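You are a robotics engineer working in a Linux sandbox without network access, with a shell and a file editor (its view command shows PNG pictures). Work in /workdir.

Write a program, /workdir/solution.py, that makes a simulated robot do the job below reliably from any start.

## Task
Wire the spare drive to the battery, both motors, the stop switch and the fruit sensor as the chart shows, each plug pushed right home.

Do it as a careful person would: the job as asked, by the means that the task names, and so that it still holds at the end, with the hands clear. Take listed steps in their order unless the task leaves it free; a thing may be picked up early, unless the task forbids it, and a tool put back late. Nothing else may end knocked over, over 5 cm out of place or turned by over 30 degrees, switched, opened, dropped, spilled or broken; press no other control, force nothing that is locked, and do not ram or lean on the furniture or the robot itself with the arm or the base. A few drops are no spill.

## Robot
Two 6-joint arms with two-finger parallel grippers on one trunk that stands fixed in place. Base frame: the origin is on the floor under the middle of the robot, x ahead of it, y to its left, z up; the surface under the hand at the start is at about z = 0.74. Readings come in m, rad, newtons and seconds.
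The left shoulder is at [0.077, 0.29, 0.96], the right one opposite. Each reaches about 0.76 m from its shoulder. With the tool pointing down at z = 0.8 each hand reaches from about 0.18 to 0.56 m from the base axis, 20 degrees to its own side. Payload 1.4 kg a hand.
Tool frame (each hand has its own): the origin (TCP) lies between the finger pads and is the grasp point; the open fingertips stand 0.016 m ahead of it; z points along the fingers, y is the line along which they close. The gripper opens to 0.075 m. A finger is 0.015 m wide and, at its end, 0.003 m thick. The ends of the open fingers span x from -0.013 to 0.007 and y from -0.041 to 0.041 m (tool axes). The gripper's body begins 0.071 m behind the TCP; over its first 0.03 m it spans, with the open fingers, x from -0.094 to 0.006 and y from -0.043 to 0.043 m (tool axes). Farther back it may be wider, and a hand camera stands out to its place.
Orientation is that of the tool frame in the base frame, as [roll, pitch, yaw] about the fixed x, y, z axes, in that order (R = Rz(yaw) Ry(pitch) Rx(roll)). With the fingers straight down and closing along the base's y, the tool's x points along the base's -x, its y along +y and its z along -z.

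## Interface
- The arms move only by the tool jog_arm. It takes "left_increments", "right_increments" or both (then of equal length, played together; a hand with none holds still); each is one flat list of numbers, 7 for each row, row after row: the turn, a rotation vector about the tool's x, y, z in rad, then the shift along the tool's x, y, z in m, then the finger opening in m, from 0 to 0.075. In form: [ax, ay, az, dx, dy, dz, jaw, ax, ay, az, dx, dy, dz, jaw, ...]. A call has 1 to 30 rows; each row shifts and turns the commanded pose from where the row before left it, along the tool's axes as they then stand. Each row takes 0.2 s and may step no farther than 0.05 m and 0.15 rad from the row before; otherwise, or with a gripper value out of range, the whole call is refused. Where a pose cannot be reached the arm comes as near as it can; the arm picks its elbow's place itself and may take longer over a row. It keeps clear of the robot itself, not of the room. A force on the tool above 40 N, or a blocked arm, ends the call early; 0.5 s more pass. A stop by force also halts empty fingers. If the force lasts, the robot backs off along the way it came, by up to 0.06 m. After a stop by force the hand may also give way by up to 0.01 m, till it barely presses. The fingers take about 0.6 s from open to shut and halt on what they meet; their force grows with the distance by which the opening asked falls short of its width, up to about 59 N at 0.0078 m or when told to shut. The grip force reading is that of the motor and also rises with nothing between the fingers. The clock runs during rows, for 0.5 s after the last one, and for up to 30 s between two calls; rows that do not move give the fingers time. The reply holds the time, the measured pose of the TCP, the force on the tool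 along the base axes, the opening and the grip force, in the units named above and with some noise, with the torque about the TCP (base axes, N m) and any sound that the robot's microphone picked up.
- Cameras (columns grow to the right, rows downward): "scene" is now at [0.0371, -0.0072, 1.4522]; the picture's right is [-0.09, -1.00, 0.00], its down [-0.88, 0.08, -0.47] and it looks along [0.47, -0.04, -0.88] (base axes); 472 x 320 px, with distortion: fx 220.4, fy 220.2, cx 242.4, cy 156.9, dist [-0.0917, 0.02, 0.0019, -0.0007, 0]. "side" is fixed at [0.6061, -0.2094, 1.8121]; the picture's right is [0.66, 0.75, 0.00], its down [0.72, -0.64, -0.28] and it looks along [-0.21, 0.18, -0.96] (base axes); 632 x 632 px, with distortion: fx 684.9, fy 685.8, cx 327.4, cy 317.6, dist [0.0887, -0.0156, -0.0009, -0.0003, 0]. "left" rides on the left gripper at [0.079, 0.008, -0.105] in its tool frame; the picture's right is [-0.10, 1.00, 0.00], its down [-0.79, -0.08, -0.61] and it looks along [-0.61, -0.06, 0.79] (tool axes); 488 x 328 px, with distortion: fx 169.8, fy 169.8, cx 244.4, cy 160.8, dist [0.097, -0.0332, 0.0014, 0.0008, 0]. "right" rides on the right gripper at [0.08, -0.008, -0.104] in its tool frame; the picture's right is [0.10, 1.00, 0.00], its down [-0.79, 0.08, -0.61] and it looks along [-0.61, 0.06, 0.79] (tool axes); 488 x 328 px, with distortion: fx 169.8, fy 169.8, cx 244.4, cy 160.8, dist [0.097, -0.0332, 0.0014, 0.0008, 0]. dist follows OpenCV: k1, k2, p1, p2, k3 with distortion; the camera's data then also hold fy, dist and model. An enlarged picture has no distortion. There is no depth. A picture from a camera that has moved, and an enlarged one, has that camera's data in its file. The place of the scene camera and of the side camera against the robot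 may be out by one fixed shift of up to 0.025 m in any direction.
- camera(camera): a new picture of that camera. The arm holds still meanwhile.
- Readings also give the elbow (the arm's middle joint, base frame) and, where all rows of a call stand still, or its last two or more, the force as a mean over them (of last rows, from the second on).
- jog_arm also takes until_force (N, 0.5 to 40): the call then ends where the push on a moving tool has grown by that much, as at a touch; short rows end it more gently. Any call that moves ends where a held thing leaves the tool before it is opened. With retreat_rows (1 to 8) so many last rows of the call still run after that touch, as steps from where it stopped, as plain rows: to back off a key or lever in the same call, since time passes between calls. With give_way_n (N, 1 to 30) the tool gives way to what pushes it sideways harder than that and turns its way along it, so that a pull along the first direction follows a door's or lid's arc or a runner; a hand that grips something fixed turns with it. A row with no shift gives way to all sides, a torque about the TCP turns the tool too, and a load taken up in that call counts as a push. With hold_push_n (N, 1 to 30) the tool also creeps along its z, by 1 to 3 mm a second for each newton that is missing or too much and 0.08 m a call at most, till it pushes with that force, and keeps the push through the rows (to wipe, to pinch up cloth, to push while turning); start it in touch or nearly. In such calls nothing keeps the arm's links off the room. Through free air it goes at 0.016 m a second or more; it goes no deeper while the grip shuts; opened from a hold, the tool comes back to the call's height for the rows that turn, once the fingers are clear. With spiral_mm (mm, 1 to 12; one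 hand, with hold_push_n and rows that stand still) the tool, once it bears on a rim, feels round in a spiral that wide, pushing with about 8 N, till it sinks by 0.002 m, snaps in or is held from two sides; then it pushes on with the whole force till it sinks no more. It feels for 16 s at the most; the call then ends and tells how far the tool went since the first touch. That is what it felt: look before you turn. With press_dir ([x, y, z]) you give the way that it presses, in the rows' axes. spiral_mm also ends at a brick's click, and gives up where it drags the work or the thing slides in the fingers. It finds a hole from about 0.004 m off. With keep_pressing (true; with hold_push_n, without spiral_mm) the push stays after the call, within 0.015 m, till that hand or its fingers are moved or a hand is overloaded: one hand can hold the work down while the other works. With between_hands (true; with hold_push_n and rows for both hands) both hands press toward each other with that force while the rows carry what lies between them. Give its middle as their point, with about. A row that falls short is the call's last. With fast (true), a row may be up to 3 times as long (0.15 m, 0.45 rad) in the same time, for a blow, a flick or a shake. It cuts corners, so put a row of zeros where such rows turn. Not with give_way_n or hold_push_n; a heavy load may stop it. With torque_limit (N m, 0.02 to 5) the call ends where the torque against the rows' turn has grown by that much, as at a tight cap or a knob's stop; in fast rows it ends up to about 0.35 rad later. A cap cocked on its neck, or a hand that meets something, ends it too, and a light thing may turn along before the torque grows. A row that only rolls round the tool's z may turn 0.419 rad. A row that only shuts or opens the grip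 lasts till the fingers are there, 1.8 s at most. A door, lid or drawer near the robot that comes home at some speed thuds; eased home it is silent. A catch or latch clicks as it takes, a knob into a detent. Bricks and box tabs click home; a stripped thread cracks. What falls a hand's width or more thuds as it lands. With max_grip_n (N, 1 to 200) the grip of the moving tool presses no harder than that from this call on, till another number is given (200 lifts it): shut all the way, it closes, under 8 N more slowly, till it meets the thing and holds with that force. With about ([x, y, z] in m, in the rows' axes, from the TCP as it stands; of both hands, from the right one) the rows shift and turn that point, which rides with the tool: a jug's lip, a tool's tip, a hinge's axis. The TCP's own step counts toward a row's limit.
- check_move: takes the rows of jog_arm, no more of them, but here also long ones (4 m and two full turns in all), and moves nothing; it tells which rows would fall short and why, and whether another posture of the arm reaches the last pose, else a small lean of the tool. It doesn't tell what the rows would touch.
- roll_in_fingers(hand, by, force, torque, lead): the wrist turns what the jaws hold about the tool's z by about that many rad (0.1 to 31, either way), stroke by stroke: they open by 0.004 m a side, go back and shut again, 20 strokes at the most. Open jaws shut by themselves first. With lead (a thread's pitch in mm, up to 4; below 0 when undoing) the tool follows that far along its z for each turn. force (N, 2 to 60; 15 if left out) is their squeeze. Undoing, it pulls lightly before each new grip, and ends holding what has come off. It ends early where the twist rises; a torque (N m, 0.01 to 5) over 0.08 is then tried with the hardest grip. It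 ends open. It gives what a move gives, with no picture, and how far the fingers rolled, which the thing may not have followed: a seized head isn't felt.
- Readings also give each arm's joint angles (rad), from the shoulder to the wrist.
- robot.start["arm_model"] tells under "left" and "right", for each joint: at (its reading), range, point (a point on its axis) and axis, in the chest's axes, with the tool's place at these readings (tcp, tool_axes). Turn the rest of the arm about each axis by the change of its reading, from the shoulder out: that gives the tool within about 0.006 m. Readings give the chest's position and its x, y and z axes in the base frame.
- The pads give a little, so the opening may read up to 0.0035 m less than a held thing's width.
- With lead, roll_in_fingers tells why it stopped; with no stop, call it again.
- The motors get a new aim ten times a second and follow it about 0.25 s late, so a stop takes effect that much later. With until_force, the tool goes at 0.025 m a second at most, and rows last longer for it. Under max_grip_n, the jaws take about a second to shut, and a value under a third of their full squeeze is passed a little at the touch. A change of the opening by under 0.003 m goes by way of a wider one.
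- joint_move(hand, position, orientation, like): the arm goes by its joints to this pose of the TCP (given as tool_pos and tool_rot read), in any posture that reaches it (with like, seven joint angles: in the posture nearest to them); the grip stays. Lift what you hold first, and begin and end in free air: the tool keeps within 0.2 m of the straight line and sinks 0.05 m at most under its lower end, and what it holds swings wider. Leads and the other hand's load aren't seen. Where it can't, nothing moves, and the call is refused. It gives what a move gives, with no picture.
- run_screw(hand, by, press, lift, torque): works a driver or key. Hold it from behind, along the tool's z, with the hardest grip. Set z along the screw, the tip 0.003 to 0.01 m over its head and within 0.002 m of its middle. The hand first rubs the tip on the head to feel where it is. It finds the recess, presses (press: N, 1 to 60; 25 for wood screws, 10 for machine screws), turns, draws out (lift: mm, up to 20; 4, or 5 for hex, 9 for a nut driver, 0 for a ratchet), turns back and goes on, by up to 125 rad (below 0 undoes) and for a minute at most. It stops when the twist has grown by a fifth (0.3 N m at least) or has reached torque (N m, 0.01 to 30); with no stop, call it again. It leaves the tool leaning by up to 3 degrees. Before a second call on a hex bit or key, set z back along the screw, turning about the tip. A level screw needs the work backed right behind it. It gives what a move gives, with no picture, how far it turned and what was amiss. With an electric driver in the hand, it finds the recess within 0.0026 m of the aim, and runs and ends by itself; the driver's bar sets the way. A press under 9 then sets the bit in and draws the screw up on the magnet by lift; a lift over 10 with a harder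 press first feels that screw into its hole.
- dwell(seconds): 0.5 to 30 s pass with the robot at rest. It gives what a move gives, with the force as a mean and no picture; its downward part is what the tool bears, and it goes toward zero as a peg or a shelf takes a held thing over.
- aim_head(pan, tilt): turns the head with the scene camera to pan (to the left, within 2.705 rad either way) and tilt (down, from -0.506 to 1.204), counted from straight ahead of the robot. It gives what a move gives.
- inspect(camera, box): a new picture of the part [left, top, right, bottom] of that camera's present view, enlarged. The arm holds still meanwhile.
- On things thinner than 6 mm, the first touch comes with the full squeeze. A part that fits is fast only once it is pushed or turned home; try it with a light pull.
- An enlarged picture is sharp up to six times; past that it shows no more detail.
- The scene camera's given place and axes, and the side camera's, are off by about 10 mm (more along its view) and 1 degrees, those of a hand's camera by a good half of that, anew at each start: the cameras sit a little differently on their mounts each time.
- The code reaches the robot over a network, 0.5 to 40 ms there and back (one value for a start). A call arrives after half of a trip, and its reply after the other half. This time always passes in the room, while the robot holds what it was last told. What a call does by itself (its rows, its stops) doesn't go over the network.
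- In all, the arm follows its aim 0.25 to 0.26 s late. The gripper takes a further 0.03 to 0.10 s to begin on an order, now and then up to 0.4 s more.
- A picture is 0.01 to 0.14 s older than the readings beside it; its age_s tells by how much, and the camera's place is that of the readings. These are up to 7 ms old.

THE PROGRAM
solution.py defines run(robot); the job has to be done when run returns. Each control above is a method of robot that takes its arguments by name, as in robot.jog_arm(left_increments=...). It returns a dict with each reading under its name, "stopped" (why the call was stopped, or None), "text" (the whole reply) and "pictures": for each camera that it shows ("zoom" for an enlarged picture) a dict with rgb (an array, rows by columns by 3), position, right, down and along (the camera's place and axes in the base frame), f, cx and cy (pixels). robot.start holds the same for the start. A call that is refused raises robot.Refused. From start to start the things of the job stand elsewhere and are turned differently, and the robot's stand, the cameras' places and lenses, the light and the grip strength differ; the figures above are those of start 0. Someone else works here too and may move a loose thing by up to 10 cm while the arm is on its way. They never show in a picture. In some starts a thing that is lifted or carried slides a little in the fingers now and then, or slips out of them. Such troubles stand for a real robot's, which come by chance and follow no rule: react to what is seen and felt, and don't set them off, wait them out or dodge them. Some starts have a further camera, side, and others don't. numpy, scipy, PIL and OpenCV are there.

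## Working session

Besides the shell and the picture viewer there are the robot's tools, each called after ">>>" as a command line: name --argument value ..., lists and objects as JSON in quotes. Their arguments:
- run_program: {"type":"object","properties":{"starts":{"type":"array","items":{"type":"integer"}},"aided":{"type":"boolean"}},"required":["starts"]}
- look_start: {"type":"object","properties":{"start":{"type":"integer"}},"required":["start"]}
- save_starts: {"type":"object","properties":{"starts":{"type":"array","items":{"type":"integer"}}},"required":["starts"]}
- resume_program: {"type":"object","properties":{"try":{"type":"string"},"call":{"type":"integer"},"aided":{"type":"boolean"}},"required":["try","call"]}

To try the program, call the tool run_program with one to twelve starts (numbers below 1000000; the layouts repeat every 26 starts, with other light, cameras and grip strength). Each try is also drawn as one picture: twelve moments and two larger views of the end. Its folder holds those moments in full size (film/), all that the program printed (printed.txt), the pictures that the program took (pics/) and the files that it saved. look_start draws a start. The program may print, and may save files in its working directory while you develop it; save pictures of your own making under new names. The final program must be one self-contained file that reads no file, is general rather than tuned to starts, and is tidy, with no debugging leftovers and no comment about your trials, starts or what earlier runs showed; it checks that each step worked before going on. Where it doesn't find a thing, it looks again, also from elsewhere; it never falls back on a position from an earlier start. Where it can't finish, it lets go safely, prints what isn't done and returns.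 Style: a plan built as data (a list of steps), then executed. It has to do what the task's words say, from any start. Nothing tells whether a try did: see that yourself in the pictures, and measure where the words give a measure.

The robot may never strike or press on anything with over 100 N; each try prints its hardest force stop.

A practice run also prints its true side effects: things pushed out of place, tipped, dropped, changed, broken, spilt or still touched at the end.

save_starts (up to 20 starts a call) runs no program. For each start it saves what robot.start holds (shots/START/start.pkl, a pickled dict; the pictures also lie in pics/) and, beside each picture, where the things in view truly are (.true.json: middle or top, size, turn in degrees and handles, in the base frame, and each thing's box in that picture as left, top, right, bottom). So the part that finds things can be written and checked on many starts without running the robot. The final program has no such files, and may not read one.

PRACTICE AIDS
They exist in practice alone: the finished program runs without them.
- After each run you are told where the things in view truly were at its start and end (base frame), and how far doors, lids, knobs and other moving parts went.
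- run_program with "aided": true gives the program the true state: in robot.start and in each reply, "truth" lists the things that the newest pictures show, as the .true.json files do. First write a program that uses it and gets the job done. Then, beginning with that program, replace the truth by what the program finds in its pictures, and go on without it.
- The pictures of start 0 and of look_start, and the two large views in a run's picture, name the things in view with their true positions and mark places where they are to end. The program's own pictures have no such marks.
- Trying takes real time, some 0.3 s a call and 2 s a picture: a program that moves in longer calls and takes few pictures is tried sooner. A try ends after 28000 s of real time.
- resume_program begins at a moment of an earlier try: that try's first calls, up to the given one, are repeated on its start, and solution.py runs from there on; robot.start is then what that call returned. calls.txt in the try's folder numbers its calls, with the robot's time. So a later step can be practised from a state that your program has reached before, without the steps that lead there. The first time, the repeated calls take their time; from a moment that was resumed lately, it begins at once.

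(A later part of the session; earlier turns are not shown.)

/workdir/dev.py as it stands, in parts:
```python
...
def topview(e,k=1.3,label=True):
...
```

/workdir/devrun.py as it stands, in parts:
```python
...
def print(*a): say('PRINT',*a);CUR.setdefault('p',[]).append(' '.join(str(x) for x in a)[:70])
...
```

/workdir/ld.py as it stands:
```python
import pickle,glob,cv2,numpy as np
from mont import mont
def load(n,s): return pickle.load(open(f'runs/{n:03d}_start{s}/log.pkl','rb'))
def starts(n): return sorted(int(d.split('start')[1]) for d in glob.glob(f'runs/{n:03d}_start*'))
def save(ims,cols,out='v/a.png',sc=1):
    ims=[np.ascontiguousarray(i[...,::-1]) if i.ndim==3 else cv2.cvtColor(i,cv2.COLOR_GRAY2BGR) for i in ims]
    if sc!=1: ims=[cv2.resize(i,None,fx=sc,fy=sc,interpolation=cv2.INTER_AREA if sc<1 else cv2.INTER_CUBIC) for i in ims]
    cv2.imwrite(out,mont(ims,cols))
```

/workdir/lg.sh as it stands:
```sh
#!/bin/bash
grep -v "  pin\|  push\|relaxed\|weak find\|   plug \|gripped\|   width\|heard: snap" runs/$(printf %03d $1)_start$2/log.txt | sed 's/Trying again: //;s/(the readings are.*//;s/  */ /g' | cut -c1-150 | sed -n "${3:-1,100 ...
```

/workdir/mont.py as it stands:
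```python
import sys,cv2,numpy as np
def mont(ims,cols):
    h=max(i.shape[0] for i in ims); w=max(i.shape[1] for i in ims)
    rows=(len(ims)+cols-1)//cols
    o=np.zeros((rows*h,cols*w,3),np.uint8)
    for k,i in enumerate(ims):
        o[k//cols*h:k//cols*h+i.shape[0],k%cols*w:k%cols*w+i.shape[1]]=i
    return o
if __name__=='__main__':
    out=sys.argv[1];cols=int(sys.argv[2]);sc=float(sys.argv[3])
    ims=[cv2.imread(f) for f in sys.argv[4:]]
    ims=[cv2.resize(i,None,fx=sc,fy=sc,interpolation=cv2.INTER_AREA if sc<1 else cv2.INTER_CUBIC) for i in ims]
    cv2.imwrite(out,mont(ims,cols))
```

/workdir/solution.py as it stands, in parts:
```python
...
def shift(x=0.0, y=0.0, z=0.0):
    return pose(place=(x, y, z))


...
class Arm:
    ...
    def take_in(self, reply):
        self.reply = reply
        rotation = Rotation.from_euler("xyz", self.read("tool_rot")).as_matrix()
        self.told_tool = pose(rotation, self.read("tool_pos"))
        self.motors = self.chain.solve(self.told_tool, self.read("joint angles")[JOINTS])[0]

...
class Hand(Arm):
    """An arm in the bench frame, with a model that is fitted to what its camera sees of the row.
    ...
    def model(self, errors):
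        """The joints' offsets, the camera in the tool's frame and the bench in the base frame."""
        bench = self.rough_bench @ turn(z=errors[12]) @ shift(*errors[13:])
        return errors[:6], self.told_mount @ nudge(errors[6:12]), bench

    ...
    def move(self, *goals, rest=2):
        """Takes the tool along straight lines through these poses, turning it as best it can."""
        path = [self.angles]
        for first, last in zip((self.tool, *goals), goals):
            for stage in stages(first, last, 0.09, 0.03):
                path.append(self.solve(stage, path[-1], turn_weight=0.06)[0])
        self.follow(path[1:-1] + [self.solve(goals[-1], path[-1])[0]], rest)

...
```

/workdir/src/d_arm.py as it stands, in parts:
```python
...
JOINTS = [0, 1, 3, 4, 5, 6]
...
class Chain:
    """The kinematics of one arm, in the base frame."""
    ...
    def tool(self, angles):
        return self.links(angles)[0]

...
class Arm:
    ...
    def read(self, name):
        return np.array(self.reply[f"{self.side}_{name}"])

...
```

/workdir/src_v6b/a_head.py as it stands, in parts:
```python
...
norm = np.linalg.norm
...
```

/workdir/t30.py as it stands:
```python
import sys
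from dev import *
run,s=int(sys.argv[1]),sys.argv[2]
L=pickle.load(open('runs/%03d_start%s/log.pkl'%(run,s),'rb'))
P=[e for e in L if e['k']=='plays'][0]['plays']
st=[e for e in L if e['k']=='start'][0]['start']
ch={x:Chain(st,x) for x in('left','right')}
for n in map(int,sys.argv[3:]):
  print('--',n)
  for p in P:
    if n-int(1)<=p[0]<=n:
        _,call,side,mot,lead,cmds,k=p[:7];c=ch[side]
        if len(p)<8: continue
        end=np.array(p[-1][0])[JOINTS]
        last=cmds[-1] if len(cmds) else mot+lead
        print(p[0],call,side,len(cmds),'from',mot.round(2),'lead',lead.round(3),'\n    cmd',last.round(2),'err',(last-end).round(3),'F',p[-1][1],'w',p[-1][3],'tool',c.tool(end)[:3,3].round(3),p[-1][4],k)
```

```bash
cd /workdir; ./lg.sh 34 3122 1,70; echo; ./lg.sh 34 3129 1,70; cat > t48.py <<'E'
from dev import *
import sys
run,s=int(sys.argv[1]),int(sys.argv[2]);a,b=map(int,sys.argv[3:5])
S=[e for e in load(run,s) if e['k']=='survey' and a<=e['n']<=b]
save([topview(e,.75) for e in S],2)
E
python t48.py 34 3122 100 400
```

```text
0 cal left 7 [ 0.2 -0.3 0.4 4.5 0.8 -1.2 -0.1 0.1 0.2] [-5.7 -1.1 2.5] [ 0.0024 -0.0278 0.0143 -0.0016]
1 cal right 9 [-0.2 -0.7 0.3 0.7 -0.1 -1.4 0.1 -0.1 -0.2] [-1.7 4. 5.1] [-0.0032 -0.0127 0.0098 -0.0038]
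2 survey t=93 cpu=12 [] 10 
3 MOVE call 97 insert left red [ 2 -12 83 -137 427 8] cov [] grasp 0.0 -> POWER port [ -90 -120 100] [ 0 -32 -120 520]
9 aloft F [-1.6 -1.7 -2.8]
20 survey t=158 cpu=16 [-0.1] 9 
21 MOVE call 145 insert left red [ 1 -9 75 -130 466 8] cov [] grasp 0.0 -> battery [ 60 -110 320] None
38 survey t=200 cpu=18 [-0.0, -0.7] 8 
39 MOVE call 187 lay_down right blue [ 4 -7 -90 -48 -384 8] cov [14] grasp 0.0 -> None [ 30 -130 80] [ 0 78 -150 -441]
45 aloft F [-1.2 1.7 -2.5]
46 survey t=247 cpu=20 [-0.7, -0.6] 8 
47 MOVE call 217 insert left blue [ -10 -6 56 -142 88 8] cov [] grasp 0.8 -> X port [ -90 -140 60] [ 0 -350 -120 480]
53 aloft F [-1.4 -1.1 -3.1]
64 survey t=312 cpu=22 [0.9, -0.6, -0.5] 7 
65 MOVE call 266 insert left blue [ -8 -11 71 -126 425 8] cov [] grasp 1.5 -> X motor [ 60 -110 200] None
82 survey t=355 cpu=24 [1.0, 0.2, -0.1, -0.5] 6 
83 MOVE call 310 lay_down right green [ 4 -11 -98 -81 -60 8] cov [] grasp 1.5 -> None [ -90 -80 -480] [ -50 -108 -80 50]
89 aloft F [-1.5 -1.8 -4.1]
90 survey t=400 cpu=26 [1.4, 0.2, 0.3, -0.4] 6 
91 MOVE call 346 insert right yellow [ 0 2 92 -184 50 8] cov [] grasp 0.0 -> Y port [ 90 -150 -80] [ 0 -414 -150 -500]
97 aloft F [-0.8 1.4 -3.8]
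108 survey t=462 cpu=30 [0.9, 0.2, 0.3, -0.3, -0.3] 5 
109 MOVE call 393 insert right yellow [ -4 -6 -90 -157 -385 8] cov [] grasp 0.0 -> Y motor [ -90 -150 -240] None
126 TEXT right hand out of reach, approached as far as the arm can: row 1 (row 1: the arm can't take that pose from this posture; short by 0.0 m and 0
127 PRINT Setback with the yellow lead: the right arm falls short.
128 survey t=512 cpu=33 [0.8, 0.2, 0.3, -0.6, -0.1, -0.3] 4 
129 MOVE call 444 insert right white [ -3 0 -90 -121 -442 7] cov [] grasp 0.0 -> STOP port [ 90 -130 -100] [ 0 -350 -130 -480]
135 aloft F [-1.3 1.8 -3.9]
147 survey t=578 cpu=37 [1.0, 0.0, 0.2, 0.3, -0.5, -0.1, -0.3] 3 
148 MOVE call 497 insert right white [ -1 -3 -83 -142 -438 8] cov [] grasp 0.0 -> stop switch [ -90 -110 -300] None
164 survey t=632 cpu=40 [0.8, 0.1, 0.2, 0.3, -0.4, -0.0, -0.3, -0.5] 2 
165 MOVE call 551 insert right green [ 4 -8 -92 -78 -459 8] cov [] grasp 0.0 -> SENSOR port [ 45 -90 -120] [ 0 -454 -120 -520]
171 aloft F [-1.3 7.4 -9. ]
183 survey t=685 cpu=44 [1.4, -0.1, 0.6, 0.3, 0.3, 0.4, 0.0, -0.3, -0.3] 1 
184 MOVE call 594 lay_down right green [ -12 -2 48 -161 -179 8] cov [-22 -20 -18 -16 -14] grasp 2.5 -> None [ -90 -110 -380] None
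188 TEXT stopped in row 1 (right hand): the force on the tool passed its limit at 40 N 
189 PRINT Setback with the green lead: stopped in row 1 (right hand): the force on the tool passed its limit at 40 N 
190 survey t=713 cpu=46 [1.4, -0.1, 0.6, 0.3, 0.3, 0.5, 0.2, -0.3, -0.3] 1 
191 MOVE call 619 insert right green [ -20 -19 62 -172 -175 8] cov [] grasp 1.5 -> fruit sensor [ -90 -110 -380] None
197 TEXT heard: pop
212 survey t=764 cpu=49 [1.4, 0.0, 0.9, 0.3, 0.3, 3.1, -0.3, -0.4, 0.1] {'Y port'} 1 
213 MOVE call 665 press_home right yellow [ 0 0 0 -18 -198 40] cov [25] grasp 0.0 -> Y motor None None
226 survey t=794 cpu=52 [1.4, -0.0, 0.9, 0.3, 0.3, -0.3, -0.2, -0.4, 0.1] {'Y port'} 1 
227 MOVE call 698 lay_down right yellow [ -9 -1 138 -162 -262 8] cov [] grasp 6.1 -> None [ 90 -120 40] None
233 PRINT Setback with the yellow lead: the fingers did not shut on the yellow plug alone.
238 survey t=829 cpu=55 [1.4, 0.0, 0.9, 0.3, 0.3, -0.2, -0.3, -0.5, 0.2] {'Y port'} 1 
239 MOVE call 727 lay_down right yellow [ -9 2 142 -161 -265 8] cov [] grasp 17.7 -> None [ 90 -120 40] None
247 survey t=874 cpu=58 [1.4, 0.0, 0.9, 0.3, 0.3, 0.6, -0.3, -0.6, -0.2] {'Y port'} 1 
248 MOVE call 763 insert right yellow [ 0 0 81 -112 -9 8] cov [] grasp 11.5 -> Y port [ 90 -120 -80] None
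264 survey t=922 cpu=61 [0.8, 0.1, 1.0, 0.2, 0.4, 0.7, -0.0, -0.3, -0.6, -0.2] 0 
265 PRINT All ten plugs are home.

0 cal left 9 [ 0.4 -1. 0.9 6.6 0.3 5.4 0.1 0.2 -0.1] [0.8 0.3 0.5] [ 0.0056 -0.0259 -0.0068 0.0016]
1 cal right 8 [ 0.1 -0.8 0.5 -1.6 0.1 5. -0.3 0.2 0.4] [-2.1 -3.3 -2.6] [ 0.0011 0.0078 0.0012 -0.0037]
2 survey t=94 cpu=12 [] 10 
3 MOVE call 97 insert left red [ -7 2 86 -198 402 8] cov [] grasp 0.0 -> POWER port [ -90 -140 120] [ 0 -64 -120 520]
9 aloft F [-1.6 -2.3 -4.3]
20 survey t=152 cpu=15 [-0.1] 9 
21 MOVE call 139 insert left red [ -6 3 72 -128 482 8] cov [] grasp 0.0 -> battery [ 90 -130 360] None
37 survey t=194 cpu=17 [0.0, -0.8] 8 
38 MOVE call 183 insert left blue [ 8 -15 -94 -62 -302 8] cov [] grasp 1.2 -> X port [ -90 -160 40] [ 0 -105 -120 480]
43 PRINT Setback with the blue lead: the fingers did not shut on the blue plug alone.
46 survey t=234 cpu=20 [0.0, -0.7] {'X port'} 8 
47 MOVE call 221 insert left blue [ 7 -16 -98 -54 -303 8] cov [] grasp 4.0 -> X port [ -90 -160 40] [ 0 -108 -120 480]
49 TEXT stopped in row 3 (left hand): the arm was blocked; the commanded pose is now the measured one
50 PRINT Setback with the blue lead: stopped in row 3 (left hand): the arm was blocked; the commanded pose is now the measured one.
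51 TEXT stopped in row 4 (left hand): the arm was blocked; the commanded pose is now the measured one
54 survey t=259 cpu=22 [0.0, -0.8] {'X port'} 8 
55 MOVE call 244 insert left blue [ 6 -16 -98 -54 -303 8] cov [] grasp 6.4 -> X port [ -90 -160 40] [ 0 -108 -120 480]
61 aloft F [-1.9 -1.6 -2.5]
72 survey t=325 cpu=25 [-0.1, -0.2, -0.6] 7 
73 MOVE call 292 insert left blue [ -10 -11 74 -130 429 8] cov [14] grasp 0.0 -> X motor [ 75 -140 220] None
90 survey t=365 cpu=27 [0.0, -0.6, 0.0, -0.5] 6 
91 MOVE call 332 lay_down right green [ 10 -11 -96 -138 -150 8] cov [] grasp 3.7 -> None [ -90 -140 -520] [ 0 -96 -80 10]
95 TEXT stopped in row 3 (right hand): the force on the tool passed its limit at 40 N 
96 PRINT Setback with the green lead: stopped in row 3 (right hand): the force on the tool passed its limit at 40 N 
97 survey t=385 cpu=29 [0.0, -0.6, -0.1, -0.4] 6 
98 MOVE call 353 lay_down right green [ 8 -12 -96 -139 -150 8] cov [] grasp 6.0 -> None [ -90 -140 -520] [ 0 -96 -80 10]
104 aloft F [-1.6 -2.4 -3.9]
105 survey t=428 cpu=31 [0.1, -0.5, 0.0, -0.5] 6 
106 MOVE call 385 insert right yellow [ -3 5 94 -223 62 8] cov [] grasp 0.0 -> Y port [ 75 -120 0] [ 0 -402 -90 -460]
112 aloft F [-2. 0.9 -3.4]
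123 survey t=486 cpu=35 [0.0, -0.5, 0.0, 2.0, -0.5] 5 
124 MOVE call 425 press_home left yellow [ 0 0 0 -17 0 40] cov [25] grasp 0.0 -> Y port None None
135 survey t=515 cpu=37 [0.1, -0.5, 0.0, -0.1, -0.5] 5 
136 MOVE call 453 lay_down right yellow [ -15 -4 -86 -110 -390 8] cov [] grasp 6.6 -> None [ -75 -80 -300] None
142 survey t=555 cpu=39 [0.1, -0.5, 0.0, 0.1, -0.5] 5 
143 MOVE call 485 insert right yellow [ -6 3 -69 -81 -300 8] cov [] grasp 1.5 -> Y motor [ -75 -140 -300] None
159 survey t=598 cpu=42 [0.1, -0.5, 0.0, 0.3, 0.2, -0.5] 4 
160 MOVE call 532 lay_down right green [ 8 -11 -95 -139 -515 8] cov [] grasp 0.0 -> None [ -90 -160 -440] [ 0 -352 -150 90]
166 aloft F [-2.2 -3.5 -4.2]
167 survey t=649 cpu=45 [0.1, -0.5, 0.1, 0.4, 0.2, -0.5] 4 
168 MOVE call 564 insert right white [ -5 -5 -51 -50 -390 8] cov [] grasp 0.0 -> STOP port [ 75 -110 -60] [ 0 -342 -110 -480]
174 aloft F [-1.5 1.2 -3.8]
185 TEXT right hand out of reach, approached as far as the arm can: row 26 (row 26: joint 4 at its end (1 is at the shoulder); short by 0.027 m and 0.
186 survey t=705 cpu=48 [0.1, 0.4, -0.5, 0.1, 0.4, 0.3, -0.5] 3 
187 MOVE call 606 insert right white [ -5 -3 -76 -109 -440 8] cov [] grasp 0.0 -> stop switch [ -75 -110 -300] None
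203 survey t=747 cpu=50 [0.1, 0.5, -0.5, 0.1, 0.4, 0.3, -0.5, -0.6] 2 
204 MOVE call 649 insert right green [ 8 -9 -79 -153 -426 8] cov [] grasp 0.0 -> SENSOR port [ 45 -100 -120] [ 0 -395 -120 -520]
210 aloft F [-0.8 0.7 -3.1]
223 survey t=804 cpu=54 [0.1, 0.3, 0.4, -0.5, -0.3, 0.9, 0.3, -0.5, -0.2] 1 
224 MOVE call 695 insert right green [ 8 -9 -73 -119 -462 8] cov [] grasp 0.0 -> fruit sensor [ -90 -110 -380] None
241 survey t=852 cpu=56 [0.1, 0.3, 0.4, -0.5, -0.3, 0.8, 0.3, -0.5, -0.6, -0.1] 0 
242 PRINT All ten plugs are home.
```

View /workdir/v/a.png

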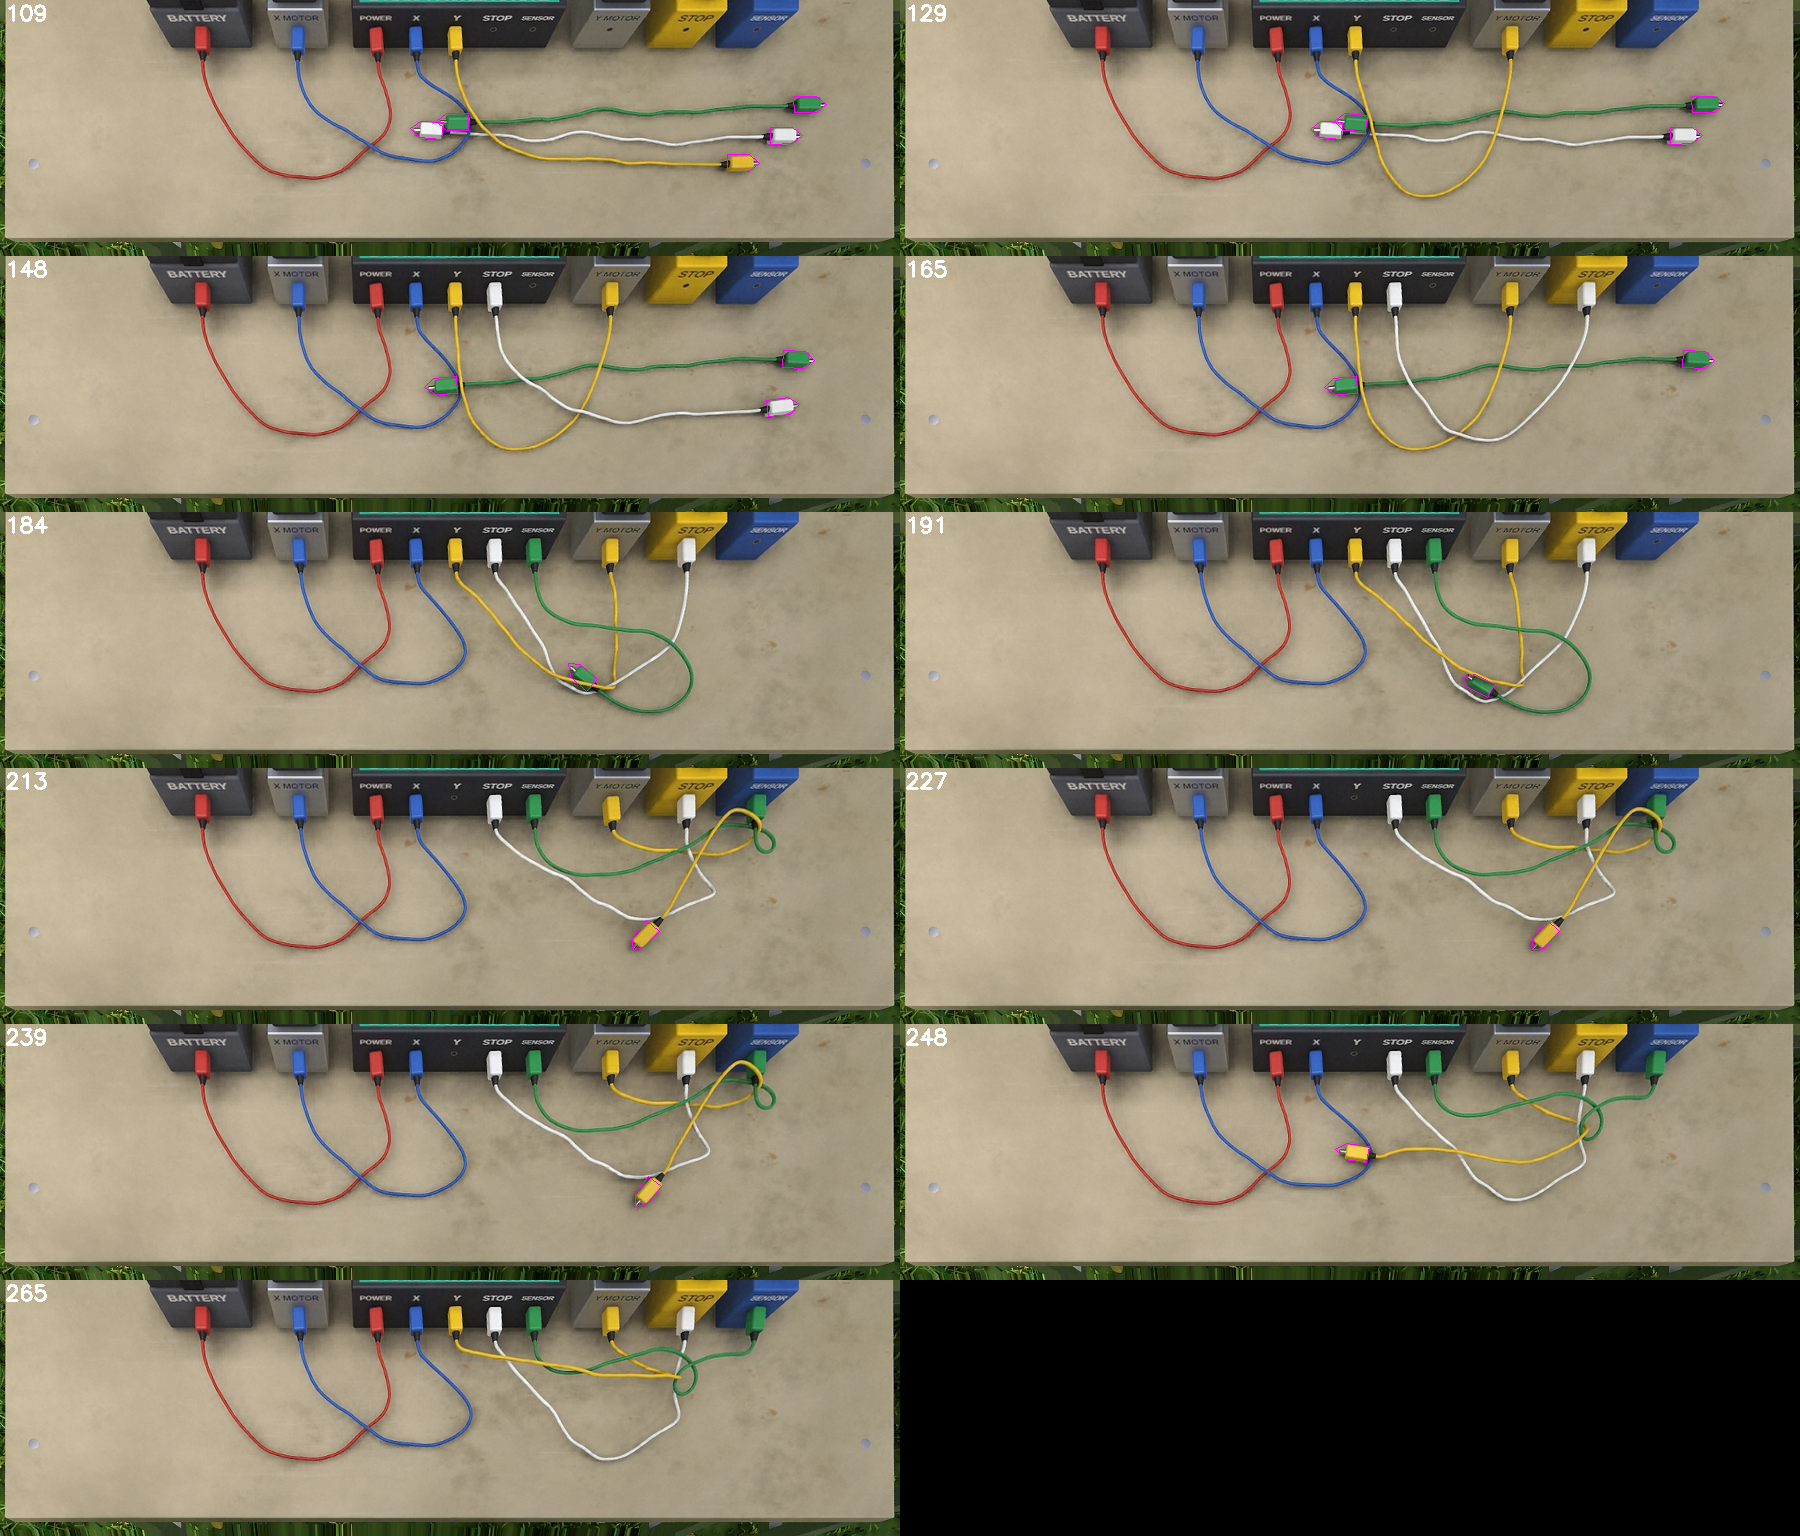

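```bash
cd /workdir && cat > t49.py <<'E'
import glob,re,numpy as np,collections
rows=[]
for f in sorted(glob.glob('runs/0[23]*/log.txt')):
    if int(f[5:8])<25: continue
    T=open(f).read().split('\n');mv=None
    for i,t in enumerate(T):
        if 'MOVE' in t: mv=t
        if 'aloft F' in t:
            F=np.array(re.findall(r'\[([^]]*)\]',t)[0].split(),float);rows.append((np.linalg.norm(F),F,f[5:-8],re.sub(' +',' ',mv)[:130]))
print(len(rows),np.percentile([r[0] for r in rows],[50,90,97,99]))
for r in sorted(rows,key=lambda r:-r[0])[:10]: print('%.1f'%r[0],*r[1:])
E
python t49.py; grep -l "pop" runs/0[23]*/log.txt; grep -h "PRINT Setback" runs/03[134]*/log.txt | sed 's/^[0-9]* PRINT Setback with the [a-z]* lead: //; s/row [0-9]*//;s/left\|right//g;s/red\|blue\|yellow\|white\|green//' | sort | uniq -c | sort -rn
```

```text
392 [4.05154287 5.31930428 6.38391355 7.16656122]
11.7 [-1.3  7.4 -9. ] 034_start3122 165 MOVE call 551 insert right green [ 4 -8 -92 -78 -459 8] cov [] grasp 0.0 -> SENSOR port [ 45 -90 -120] [ 0 -454 -120 -520]
7.6 [-3.2 -5.4 -4.3] 034_start3134 39 MOVE call 187 lay_down right green [ 5 -9 -90 -144 -154 8] cov [] grasp 1.5 -> None [ -90 -170 -480] [ 0 0 -150 50]
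7.6 [-3.1 -4.6 -5.2] 027_start21 113 MOVE call 330 lay_down right green [ 11 -8 -89 -96 -61 8] cov [] grasp 1.5 -> None [ -90 -80 -500] [-14 -74 -80 50]
7.3 [-4.1 -3.3 -5.1] 025_start9 93 MOVE call 292 lay_down right green [ -7 -9 83 -135 24 8] cov [] grasp 0.0 -> None [ -90 -110 -500] [ 0 -328 -100 30]
7.2 [-2.8 -4.8 -4.5] 034_start3135 89 MOVE call 343 lay_down right white [ 4 -1 74 -110 -19 8] cov [] grasp 3.9 -> None [ -90 -110 -440] [ 0 -243 -120 90]
7.0 [-3.2 -3.9 -4.9] 034_start3135 81 MOVE call 304 lay_down right green [ 9 -6 -90 -29 -40 8] cov [] grasp 4.9 -> None [ -75 -80 -360] [-58 -96 -80 10]
6.7 [-2.  -4.3 -4.8] 026_start14 73 MOVE call 243 lay_down right green [ 20 -19 -109 -125 -143 8] cov [] grasp 5.0 -> None [ -90 -170 -460] [ 0 -96 -150 70]
6.6 [-2.9 -3.3 -4.9] 025_start7 84 MOVE call 264 lay_down right green [ 5 -7 -96 -145 -137 8] cov [] grasp 2.5 -> None [ -90 -110 -520] [ 0 -108 -80 10]
6.5 [-1.5 -3.9 -5. ] 034_start3135 73 MOVE call 272 lay_down right white [ -1 -10 -101 -109 -390 8] cov [] grasp 0.8 -> None [ -90 -90 -480] [ 0 -96 -110 50]
6.5 [-3.4 -3.2 -4.5] 031_start1021 74 MOVE call 273 lay_down right green [ 6 -6 -96 -145 -137 9] cov [] grasp 4.0 -> None [ -90 -110 -520] [ 0 -76 -80 10]
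runs/021_start4/log.txt
runs/022_start1/log.txt
runs/022_start4/log.txt
runs/022_start7/log.txt
runs/027_start31/log.txt
runs/030_start1006/log.txt
runs/030_start1024/log.txt
runs/031_start31/log.txt
runs/034_start3122/log.txt
      2 the fingers did not shut on the  plug alone.
      2 the  arm is held back.
      2 stopped in  ( hand): the force on the tool passed its limit at 40 N (the readings are from after the stop); the commanded pose is now the measu one.
      2 stopped in  ( hand): the arm was blocked; the commanded pose is now the measu one.
      1 the  plug is not where it was seen.
      1 the  arm falls short.
      1 stopped in  ( hand): the arm was blocked (hand on something outside); the commanded pose is now the measu one.
```

```bash
cd /workdir && sed -n '39,56p;92,104p' runs/034_start3129/log.txt | cut -c1-170; python t30.py 34 3129 42 49 51 95 | cut -c1-200; sed -n '185,190p' runs/034_start3122/log.txt | cut -c1-170;  python t30.py 34 3122 188 | cut -c1-200
```

```text
38 MOVE call 183 insert left blue [   8  -15  -94  -62 -302    8] cov [] grasp 1.2 -> X port [ -90 -160   40] [   0 -105 -120  480]
39    plug [   5.1   -6.7  -92.4  -61.5 -306.5    8.4] tool z 85.8
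40    plug [  -0.7   -0.2  -94.6  -63.4 -307.1    8.5] tool z 52.6
41    plug [  -0.9    0.   -94.5  -61.4 -307.4   11. ] tool z 30.1
42    width 0.0
43 PRINT Setback with the blue lead: the fingers did not shut on the blue plug alone.
44     weak find 32 blue -0.00 0.00 False
45     weak find 33 blue 0.07 0.00 False
46 survey t=234 cpu=20 [0.0, -0.7] {'X port'} 8 
47 MOVE call 221 insert left blue [   7  -16  -98  -54 -303    8] cov [] grasp 4.0 -> X port [ -90 -160   40] [   0 -108 -120  480]
48    plug [  -0.8   -0.1  -97.4  -54.2 -307.6    8.7] tool z 74.2
49    TEXT stopped in row 3 (left hand): the arm was blocked; the commanded pose is now the measured one
50 PRINT Setback with the blue lead: stopped in row 3 (left hand): the arm was blocked; the commanded pose is now the measured one.
51    TEXT stopped in row 4 (left hand): the arm was blocked; the commanded pose is now the measured one
52     weak find 39 blue -0.00 0.00 False
53     weak find 40 blue 0.07 0.00 False
54 survey t=259 cpu=22 [0.0, -0.8] {'X port'} 8 
55 MOVE call 244 insert left blue [   6  -16  -98  -54 -303    8] cov [] grasp 6.4 -> X port [ -90 -160   40] [   0 -108 -120  480]
91 MOVE call 332 lay_down right green [  10  -11  -96 -138 -150    8] cov [] grasp 3.7 -> None [ -90 -140 -520] [  0 -96 -80  10]
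92    plug [   1.9   -3.7  -95.1 -136.8 -151.8    7.2] tool z 85.6
93    plug [   0.3   -0.8  -95.  -137.5 -151.6    8.4] tool z 51.4
94    plug [   0.    -0.4  -95.1 -138.  -150.8    9. ] tool z 37.8
95    TEXT stopped in row 3 (right hand): the force on the tool passed its limit at 40 N (the readings are from after the stop); the commanded pose is now the measured on
96 PRINT Setback with the green lead: stopped in row 3 (right hand): the force on the tool passed its limit at 40 N (the readings are from after the stop); the commanded 
97 survey t=385 cpu=29 [0.0, -0.6, -0.1, -0.4]  6 
98 MOVE call 353 lay_down right green [   8  -12  -96 -139 -150    8] cov [] grasp 6.0 -> None [ -90 -140 -520] [  0 -96 -80  10]
99    plug [   0.8   -2.1  -94.6 -139.  -152.2    7.7] tool z 93.3
100    plug [  -0.7    0.4  -94.5 -138.8 -151.1    8.8] tool z 55.0
101    plug [  -0.9    0.5  -94.6 -138.8 -151.1    8.8] tool z 43.0
102    width 0.0151
103    gripped 0.0151 [-141.9 -146.6   26.2]
-- 42
41 189 left 1 from [ 1.01  1.22  0.77  0.31  1.33 -0.68] lead [ 0.004  0.019 -0.01   0.011  0.01   0.01 ] 
    cmd [ 0.99  1.28  0.74  0.29  1.29 -0.73] err [-0.01   0.021 -0.023 -0.007 -0.016 -0.013] F [-4.2, 3.9, 0.9] w 0.0254 tool [ 0.411 -0.277  0.804]  {}
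41 190 left 1 from [ 1.    1.25  0.76  0.29  1.3  -0.72] lead [-0.007  0.02  -0.018 -0.012 -0.014 -0.011] 
    cmd [ 0.99  1.28  0.74  0.32  1.29 -0.73] err [-0.007  0.007  0.012  0.    -0.009 -0.013] F [-4.4, 6.9, 0.9] w 0.0254 tool [ 0.413 -0.278  0.805]  {}
41 191 left 1 from [ 1.    1.27  0.73  0.31  1.3  -0.71] lead [-0.006  0.015 -0.005  0.01  -0.011 -0.013] 
    cmd [ 0.99  1.24  0.76  0.29  1.31 -0.73] err [-0.005 -0.035  0.019 -0.016  0.015 -0.008] F [2.7, -4.5, -1.0] w 0.0254 tool [ 0.413 -0.274  0.797]  {}
41 192 left 1 from [ 1.    1.27  0.75  0.3   1.3  -0.72] lead [-0.006 -0.028  0.014 -0.014  0.012 -0.009] 
    cmd [ 0.99  1.24  0.76  0.26  1.29 -0.73] err [-0.005 -0.032  0.    -0.009 -0.013 -0.009] F [3.6, -5.5, -1.6] w 0.0254 tool [ 0.414 -0.276  0.794]  {}
41 193 left 1 from [ 1.    1.27  0.76  0.27  1.3  -0.72] lead [-0.005 -0.028 -0.    -0.012 -0.012 -0.009] 
    cmd [ 0.99  1.25  0.76  0.23  1.28 -0.73] err [-0.005 -0.027  0.002 -0.013 -0.018 -0.007] F [3.3, -6.0, -2.3] w 0.0254 tool [ 0.417 -0.281  0.8  ]  {}
42 195 left 1 from [ 1.    1.27  0.76  0.24  1.3  -0.72] lead [-0.005 -0.028  0.003 -0.014 -0.018 -0.009] 
    cmd [ 0.98  1.32  0.69  0.31  1.28 -0.73] err [-0.007  0.045 -0.024  0.031 -0.009 -0.013] F [-5.4, 7.2, 1.6] w 0.0254 tool [ 0.42  -0.281  0.807]  {}
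42 196 left 1 from [ 0.99  1.28  0.72  0.28  1.29 -0.72] lead [-0.006  0.028 -0.018  0.021 -0.011 -0.013] 
    cmd [ 0.98  1.32  0.69  0.31  1.31 -0.73] err [-0.008  0.038 -0.012  0.021  0.014 -0.013] F [-2.7, 2.4, 3.0] w 0.0254 tool [ 0.42  -0.281  0.806]  {}
42 197 left 1 from [ 0.99  1.29  0.71  0.29  1.3  -0.72] lead [-0.007  0.027 -0.013  0.018  0.016 -0.012] 
    cmd [ 0.98  1.32  0.72  0.31  1.31 -0.73] err [-0.008  0.036  0.016  0.024  0.016 -0.014] F [-3.3, 3.5, 6.3] w 0.0254 tool [ 0.42  -0.281  0.805]  {}
42 198 left 1 from [ 0.99  1.29  0.71  0.29  1.29 -0.72] lead [-0.008  0.028  0.015  0.022  0.017 -0.014] 
    cmd [ 0.98  1.32  0.72  0.35  1.33 -0.73] err [-0.007  0.027  0.018  0.056  0.034 -0.014] F [-2.2, 0.4, 6.2] w 0.0254 tool [ 0.42  -0.281  0.804]  {}
42 199 left 1 from [ 0.99  1.29  0.7   0.29  1.29 -0.72] lead [-0.008  0.028  0.017  0.022  0.018 -0.015] 
    cmd [ 0.98  1.32  0.72  0.35  1.33 -0.73] err [-0.007  0.029  0.016  0.055  0.035 -0.013] F [-2.5, 1.2, 6.1] w 0.0254 tool [ 0.419 -0.281  0.805]  {}
42 200 left 0 from [ 0.99  1.29  0.71  0.29  1.29 -0.72] lead [-0.007  0.028  0.013  0.022  0.018 -0.014] 
    cmd [ 0.98  1.32  0.72  0.31  1.31 -0.73] err [-0.013  0.028  0.016 -0.004  0.022 -0.014] F [-3.7, 3.0, 5.6] w 0.0 tool [ 0.413 -0.279  0.801]  {}
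-- 49
48 221 left 34 from [-1.13  0.08  1.6   1.34  1.59 -0.86] lead [-0.002  0.028  0.019 -0.005 -0.014 -0.009] 
    cmd [ 1.02  1.1   0.95  0.19  1.37 -0.54] err [ 0.008  0.029 -0.047 -0.    -0.022  0.007] F [-1.1, 0.5, 1.6] w 0.0281 tool [ 0.406 -0.261  0.842]  {}
49 224 left 1 from [ 1.01  1.07  0.99  0.19  1.4  -0.55] lead [ 0.008  0.023 -0.021 -0.009 -0.018  0.006] 
    cmd [ 1.03  1.26  0.72  0.31  1.47 -0.52] err [ 0.011  0.014 -0.05   0.028  0.006  0.025] F [-3.5, 6.9, 0.2] w 0.0281 tool [ 0.416 -0.27   0.804]  {}
49 225 left 1 from [ 1.02  1.24  0.77  0.29  1.46 -0.55] lead [ 0.007  0.018 -0.021  0.02   0.01   0.015] 
    cmd [ 1.03  1.22  0.72  0.31  1.44 -0.52] err [ 0.012 -0.022 -0.047  0.026 -0.015  0.015] F [-0.5, 0.1, -0.8] w 0.0281 tool [ 0.416 -0.27   0.806]  {}
-- 51
51 226 left 0 from [ 1.02  1.24  0.77  0.29  1.46 -0.54] lead [0. 0. 0. 0. 0. 0.] 
    cmd [ 1.02  1.24  0.77  0.29  1.46 -0.54] err [-0.    -0.001  0.002 -0.001 -0.001  0.   ] F [-0.4, 0.3, -0.9] w 0.0281 tool [ 0.416 -0.27   0.806]  {}
51 227 left 1 from [ 1.02  1.24  0.77  0.29  1.46 -0.54] lead [ 0.    -0.003  0.005 -0.005 -0.001 -0.   ] 
    cmd [ 1.03  1.17  0.75  0.37  1.48 -0.52] err [ 0.009 -0.041 -0.     0.007  0.013  0.013] F [-0.9, 0.4, -0.5] w 0.0281 tool [ 0.41  -0.269  0.826]  {}
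-- 95
94 336 right 1 from [0.75 0.46 2.09 0.57 2.07 1.82] lead [ 0.006  0.017  0.015 -0.014 -0.018 -0.007] 
    cmd [0.73 0.51 2.12 0.5  2.04 1.81] err [-0.002  0.016  0.01  -0.007 -0.023 -0.005] F [0.3, 0.2, 0.9] w 0.036 tool [ 0.342 -0.101  0.773]  {}
94 337 right 1 from [0.73 0.49 2.11 0.51 2.06 1.82] lead [-0.004  0.018  0.013 -0.013 -0.017 -0.006] 
    cmd [0.75 0.47 2.09 0.53 2.04 1.83] err [ 0.008 -0.021 -0.014  0.02  -0.013  0.01 ] F [0.4, -1.3, -0.2] w 0.036 tool [ 0.34  -0.097  0.774]  {}
95 339 right 1 from [0.74 0.49 2.1  0.51 2.05 1.82] lead [ 0.006 -0.021 -0.016  0.019 -0.012  0.012] 
    cmd [0.75 0.56 2.09 0.45 2.04 1.83] err [ 0.007  0.026 -0.015 -0.022 -0.016  0.01 ] F [-0.5, 0.2, 3.7] w 0.0358 tool [ 0.342 -0.097  0.761]  {}
184 MOVE call 594 lay_down right green [ -12   -2   48 -161 -179    8] cov [-22 -20 -18 -16 -14] grasp 2.5 -> None [ -90 -110 -380] None
185    plug [   0.5   -1.    50.6 -159.9 -175.2    6.1] tool z 88.7
186    plug [   0.6   -0.5   50.7 -159.8 -175.5    7.8] tool z 53.0
187    plug [   0.6    0.2   50.7 -160.5 -176.4    9.2] tool z 41.7
188    TEXT stopped in row 1 (right hand): the force on the tool passed its limit at 40 N (the readings are from after the stop); the commanded pose is now the measured o
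189 PRINT Setback with the green lead: stopped in row 1 (right hand): the force on the tool passed its limit at 40 N (the readings are from after the stop); the commanded
-- 188
187 599 right 1 from [-0.03  0.12  2.56  0.16  1.21 -0.85] lead [ 0.007 -0.02   0.016 -0.018 -0.011  0.015] 
    cmd [-0.02  0.19  2.59  0.08  1.24 -0.83] err [ 0.006  0.009  0.022 -0.026  0.006  0.012] F [0.6, 0.1, 0.8] w 0.0281 tool [ 0.319 -0.282  0.777]  {}
187 600 right 1 from [-0.03  0.18  2.57  0.1   1.23 -0.84] lead [ 0.006  0.016  0.017 -0.019  0.01   0.01 ] 
    cmd [-0.02  0.15  2.59  0.08  1.21 -0.83] err [ 0.006 -0.019  0.017 -0.015 -0.009  0.01 ] F [2.4, 0.1, -1.5] w 0.0281 tool [ 0.321 -0.28   0.779]  {}
188 602 right 1 from [-0.03  0.17  2.57  0.09  1.22 -0.84] lead [ 0.007 -0.019  0.015 -0.015 -0.011  0.011] 
    cmd [-0.02  0.25  2.6   0.01  1.24 -0.83] err [ 0.011  0.013  0.011 -0.009  0.022  0.01 ] F [0.4, -0.1, 2.8] w 0.0281 tool [ 0.318 -0.281  0.762]  {}
188 603 right 1 from [-0.03  0.24  2.59  0.02  1.22 -0.84] lead [ 0.008  0.016  0.013 -0.013  0.016  0.011] 
    cmd [-0.02  0.22  2.57  0.04  1.24 -0.83] err [ 0.007 -0.021 -0.009  0.021  0.013  0.009] F [0.0, -0.4, -2.4] w 0.0282 tool [ 0.322 -0.282  0.764]  {}
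188 604 right 1 from [-0.02  0.23  2.58  0.02  1.23 -0.83] lead [ 0.006 -0.019 -0.013  0.022  0.012  0.009] 
    cmd [-0.02  0.22  2.6   0.04  1.25 -0.85] err [ 0.006 -0.019  0.016  0.02   0.008 -0.005] F [2.6, -0.3, 0.1] w 0.0282 tool [ 0.322 -0.283  0.764]  {}
188 605 right 1 from [-0.02  0.23  2.58  0.02  1.24 -0.84] lead [ 0.005 -0.018  0.014  0.02   0.008 -0.007] 
    cmd [-0.02  0.22  2.6   0.04  1.22 -0.85] err [ 0.004 -0.015  0.011  0.021 -0.017 -0.009] F [1.5, -1.0, -1.5] w 0.0281 tool [ 0.32  -0.281  0.764]  {}
188 606 right 0 from [-0.02  0.23  2.59  0.02  1.23 -0.84] lead [ 0.003 -0.015  0.01   0.022 -0.017 -0.008] 
    cmd [-0.02  0.22  2.6   0.04  1.22 -0.85] err [ 0.004 -0.012  0.011  0.018 -0.019 -0.009] F [-0.1, -0.9, 0.3] w 0.0152 tool [ 0.32  -0.282  0.765]  {}
```

```bash
cd /workdir && cat > t50.py <<'E'
from dev import *
L=load(34,3122);S=[e for e in L if e['k']=='snap' and e['n']>160]
im=cv2.imdecode(S[0]['jpg'],1)[...,::-1]
save([im],1,sc=2.5)
P=[e for e in L if e['k']=='plays'][0]['plays'];st=[e for e in L if e['k']=='start'][0]['start'];c=Chain(st,'right')
for p in P:
    if 169<=p[0]<=172:
        print(p[0],p[1],len(p[5]),[(c.tool(np.array(r[0])[JOINTS])[:3,3].round(3),r[1]) for r in p[7:]])
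E
python t50.py; sed -n '560,572p' runs/034_start3122/calls.txt | cut -c1-120; ls runs/034_start3122 runs/034_start3122/film
```

```text
169 558 1 [(array([ 0.406, -0.557,  0.761]), [-1.4, -0.2, 1.5])]
169 559 0 [(array([ 0.407, -0.558,  0.761]), [-0.6, -0.6, 3.1])]
171 560 3 [(array([ 0.402, -0.535,  0.829]), [2.3, -1.6, -1.3])]
171 561 20 [(array([ 0.401, -0.642,  1.244]), [-1.5, 7.7, -8.7]), (array([ 0.4  , -0.642,  1.245]), [-1.3, 7.4, -9.0])]
172 564 23 [(array([ 0.439, -0.256,  0.822]), [-2.9, -1.7, -0.3])]
560 648.0 s jog_arm
561 649.7 s jog_arm
562 656.2 s jog_arm
563 657.0 s jog_arm
564 657.0 s camera
565 662.7 s jog_arm
566 662.7 s inspect
567 664.4 s jog_arm
568 664.4 s inspect
569 664.4 s inspect
570 665.6 s jog_arm
571 666.7 s jog_arm
572 667.9 s jog_arm
runs/034_start3122:
calls.txt
film
film.png
log.pkl
log.txt
pics
printed.txt
solution.py

runs/034_start3122/film:
00_0s.png
01_36s.png
02_81s.png
03_132s.png
04_185s.png
05_261s.png
06_355s.png
07_455s.png
08_571s.png
09_693s.png
10_812s.png
11_922s.png
```

View /workdir/v/a.png

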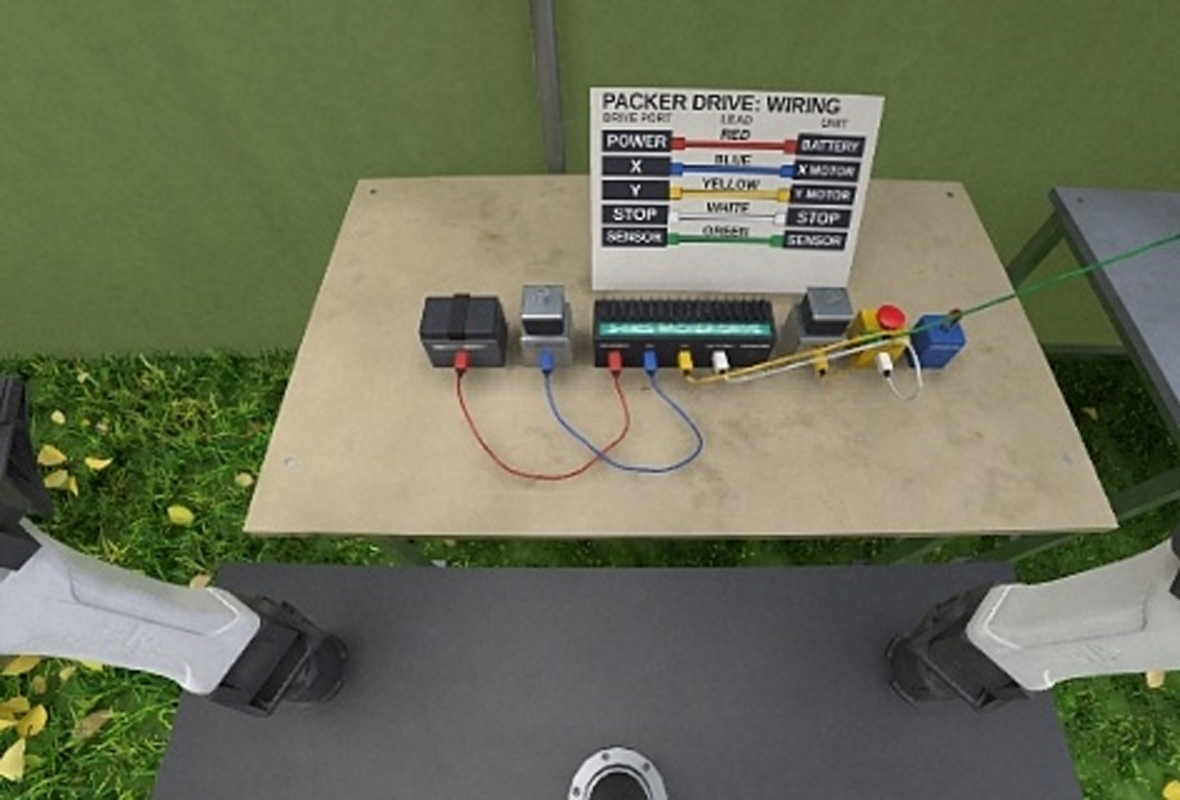

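```bash
cd /workdir && cat emb.py | head -30; cat > mkres.py <<'E'
# usage: mkres.py run start body.py : builds solution.py that restores the hands' state from a log
import sys,base64,zlib
from dev import *
run,s=int(sys.argv[1]),int(sys.argv[2]);L=load(run,s)
st=[e for e in L if e['k']=='start'][0]['start'];h=[e for e in L if e['k']=='hands'][0]
pics=pickle.load(open('shots/%d/start.pkl'%(s%26),'rb'))['pictures']
blob=base64.b64encode(zlib.compress(pickle.dumps(dict(st=st,h=h,pics={k:{a:(np.zeros_like(b) if a=='rgb' else b) for a,b in v.items()} for k,v in pics.items()})))).decode()
src=''.join(open(f).read() for f in sorted(glob.glob('src/[a-h]_*.py')))
open('solution.py','w').write(src+'''
import pickle,base64,zlib
np.set_printoptions(precision=3, suppress=True, linewidth=170)
B=pickle.loads(zlib.decompress(base64.b64decode(%r)))
class Proxy:
    def __init__(s,r): s.r=r;s.start=dict(B['st'],pictures=B['pics'])
    def __getattr__(s,n): return getattr(s.r,n)
def restore(robot):
    hs=[Hand(Proxy(robot),x) for x in('left','right')];rep=robot.dwell(seconds=0.5)
    for x,er in zip(hs,B['h']['errors']): x.rough_bench=B['h']['bench'];x.errors=er;x.offsets,x.mount,x.bench=x.model(er);x.take_in(rep)
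    return hs
def snap(robot,n): cv2.imwrite('s%%s.png'%%n,robot.camera(camera='scene')['pictures']['scene']['rgb'][...,::-1])
'''%blob+open(sys.argv[3]).read())
E
cat > r1.py <<'E'
def run(robot):
    h=restore(robot)[1];h.jaw=0;top=h.tool;print(top[:3,3],h.read('ft_force'));snap(robot,0)
    for i in range(3):
        h.move(shift(z=-0.25)@top,rest=3);print('low',h.read('ft_force'));snap(robot,'%da'%(i+1))
        h.move(top,rest=10);print('top',h.read('ft_force'));snap(robot,'%db'%(i+1))
E
python mkres.py 34 3122 r1.py
```

```text
import pickle,sys,numpy as np
st=pickle.load(open(f'shots/{sys.argv[2]}/start.pkl','rb'))
for p in st['pictures'].values(): p['rgb']=np.zeros(p['rgb'].shape,np.uint8)
import zlib
open('solution.py','a').write('\nimport zlib\nHANDPK=%r\nSTARTPK=zlib.decompress(%r)\n'%(open(sys.argv[1],'rb').read(),zlib.compress(pickle.dumps(st))))
```

>>> resume_program --try "034_start3122" --call 563

```text
start 3122: the program ran to its end; ended at 680 s after 14 calls; force stops 0; side effects: green lead b is still touched; picture: runs/035_start3122/film.png
truly, at the start (base frame, m): red lead middle [0.311, 0.096, 0.743]; red plug middle [0.347, 0.326, 0.748], turned 129.0 degrees; red plug middle [0.274, -0.134, 0.748], turned 45.0 degrees; blue lead middle [0.432, -0.252, 0.743]; blue plug middle [0.428, -0.019, 0.748], turned 44.0 degrees; blue plug middle [0.436, -0.484, 0.748], turned 125.0 degrees; yellow lead middle [0.3, -0.283, 0.743]; yellow plug middle [0.3, -0.05, 0.748], turned 110.0 degrees; yellow plug middle [0.301, -0.515, 0.748], turned 147.0 degrees; white lead middle [0.367, -0.308, 0.743]; white plug middle [0.37, -0.075, 0.748], turned 81.0 degrees; white plug middle [0.363, -0.541, 0.748], turned 50.0 degrees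; green lead middle [0.426, 0.071, 0.743]; green plug middle [0.449, 0.303, 0.748], turned 59.0 degrees; green plug middle [0.403, -0.16, 0.748], turned 63.0 degrees
truly, at the end (base frame, m): red lead middle [0.361, 0.095, 0.76]; red plug middle [0.468, -0.001, 0.78], turned -84.0 degrees; red plug middle [0.469, 0.22, 0.78], turned 90.0 degrees; blue lead middle [0.369, -0.022, 0.76]; blue plug middle [0.469, 0.097, 0.78], turned -87.0 degrees; blue plug middle [0.469, -0.051, 0.78], turned 94.0 degrees; yellow lead middle [0.423, -0.254, 0.841]; yellow plug middle [0.469, -0.102, 0.78], turned 120.0 degrees; yellow plug middle [0.469, -0.299, 0.781], turned -88.0 degrees; white lead middle [0.414, -0.307, 0.837]; white plug middle [0.469, -0.395, 0.78], turned 90.0 degrees; white plug middle [0.469, -0.151, 0.78], turned -51.0 degrees; green lead middle [0.402, -0.483, 1.053]; green plug middle [0.421, -0.323, 0.882], turned -41.0 degrees; green plug middle [0.412, -0.642, 1.22], turned 139.0 degrees
[-0.079 -0.54   0.498] [-1.9  7.2 -8.6]
low [ 0.5 -0.1  1.7]
top [-2.7  3.8 -4. ]
low [0.  0.7 1.1]
top [-2.4  3.7 -4.8]
low [0.6 0.4 1. ]
top [-2.4  2.6 -5. ]
```

```bash
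cd /workdir && cp final_v2.py solution.py && ls runs/035_start3122 && python - <<'E'
from ld import *
ims=[cv2.imread('runs/035_start3122/s%s.png'%n)[90:230,220:472,::-1] for n in('0','1a','1b','2a','3a','3b')]
save(ims,3,sc=2.5)
E
```

```text
calls.txt
film
film.png
pics
printed.txt
s0.png
s1a.png
s1b.png
s2a.png
s2b.png
s3a.png
s3b.png
solution.py
```

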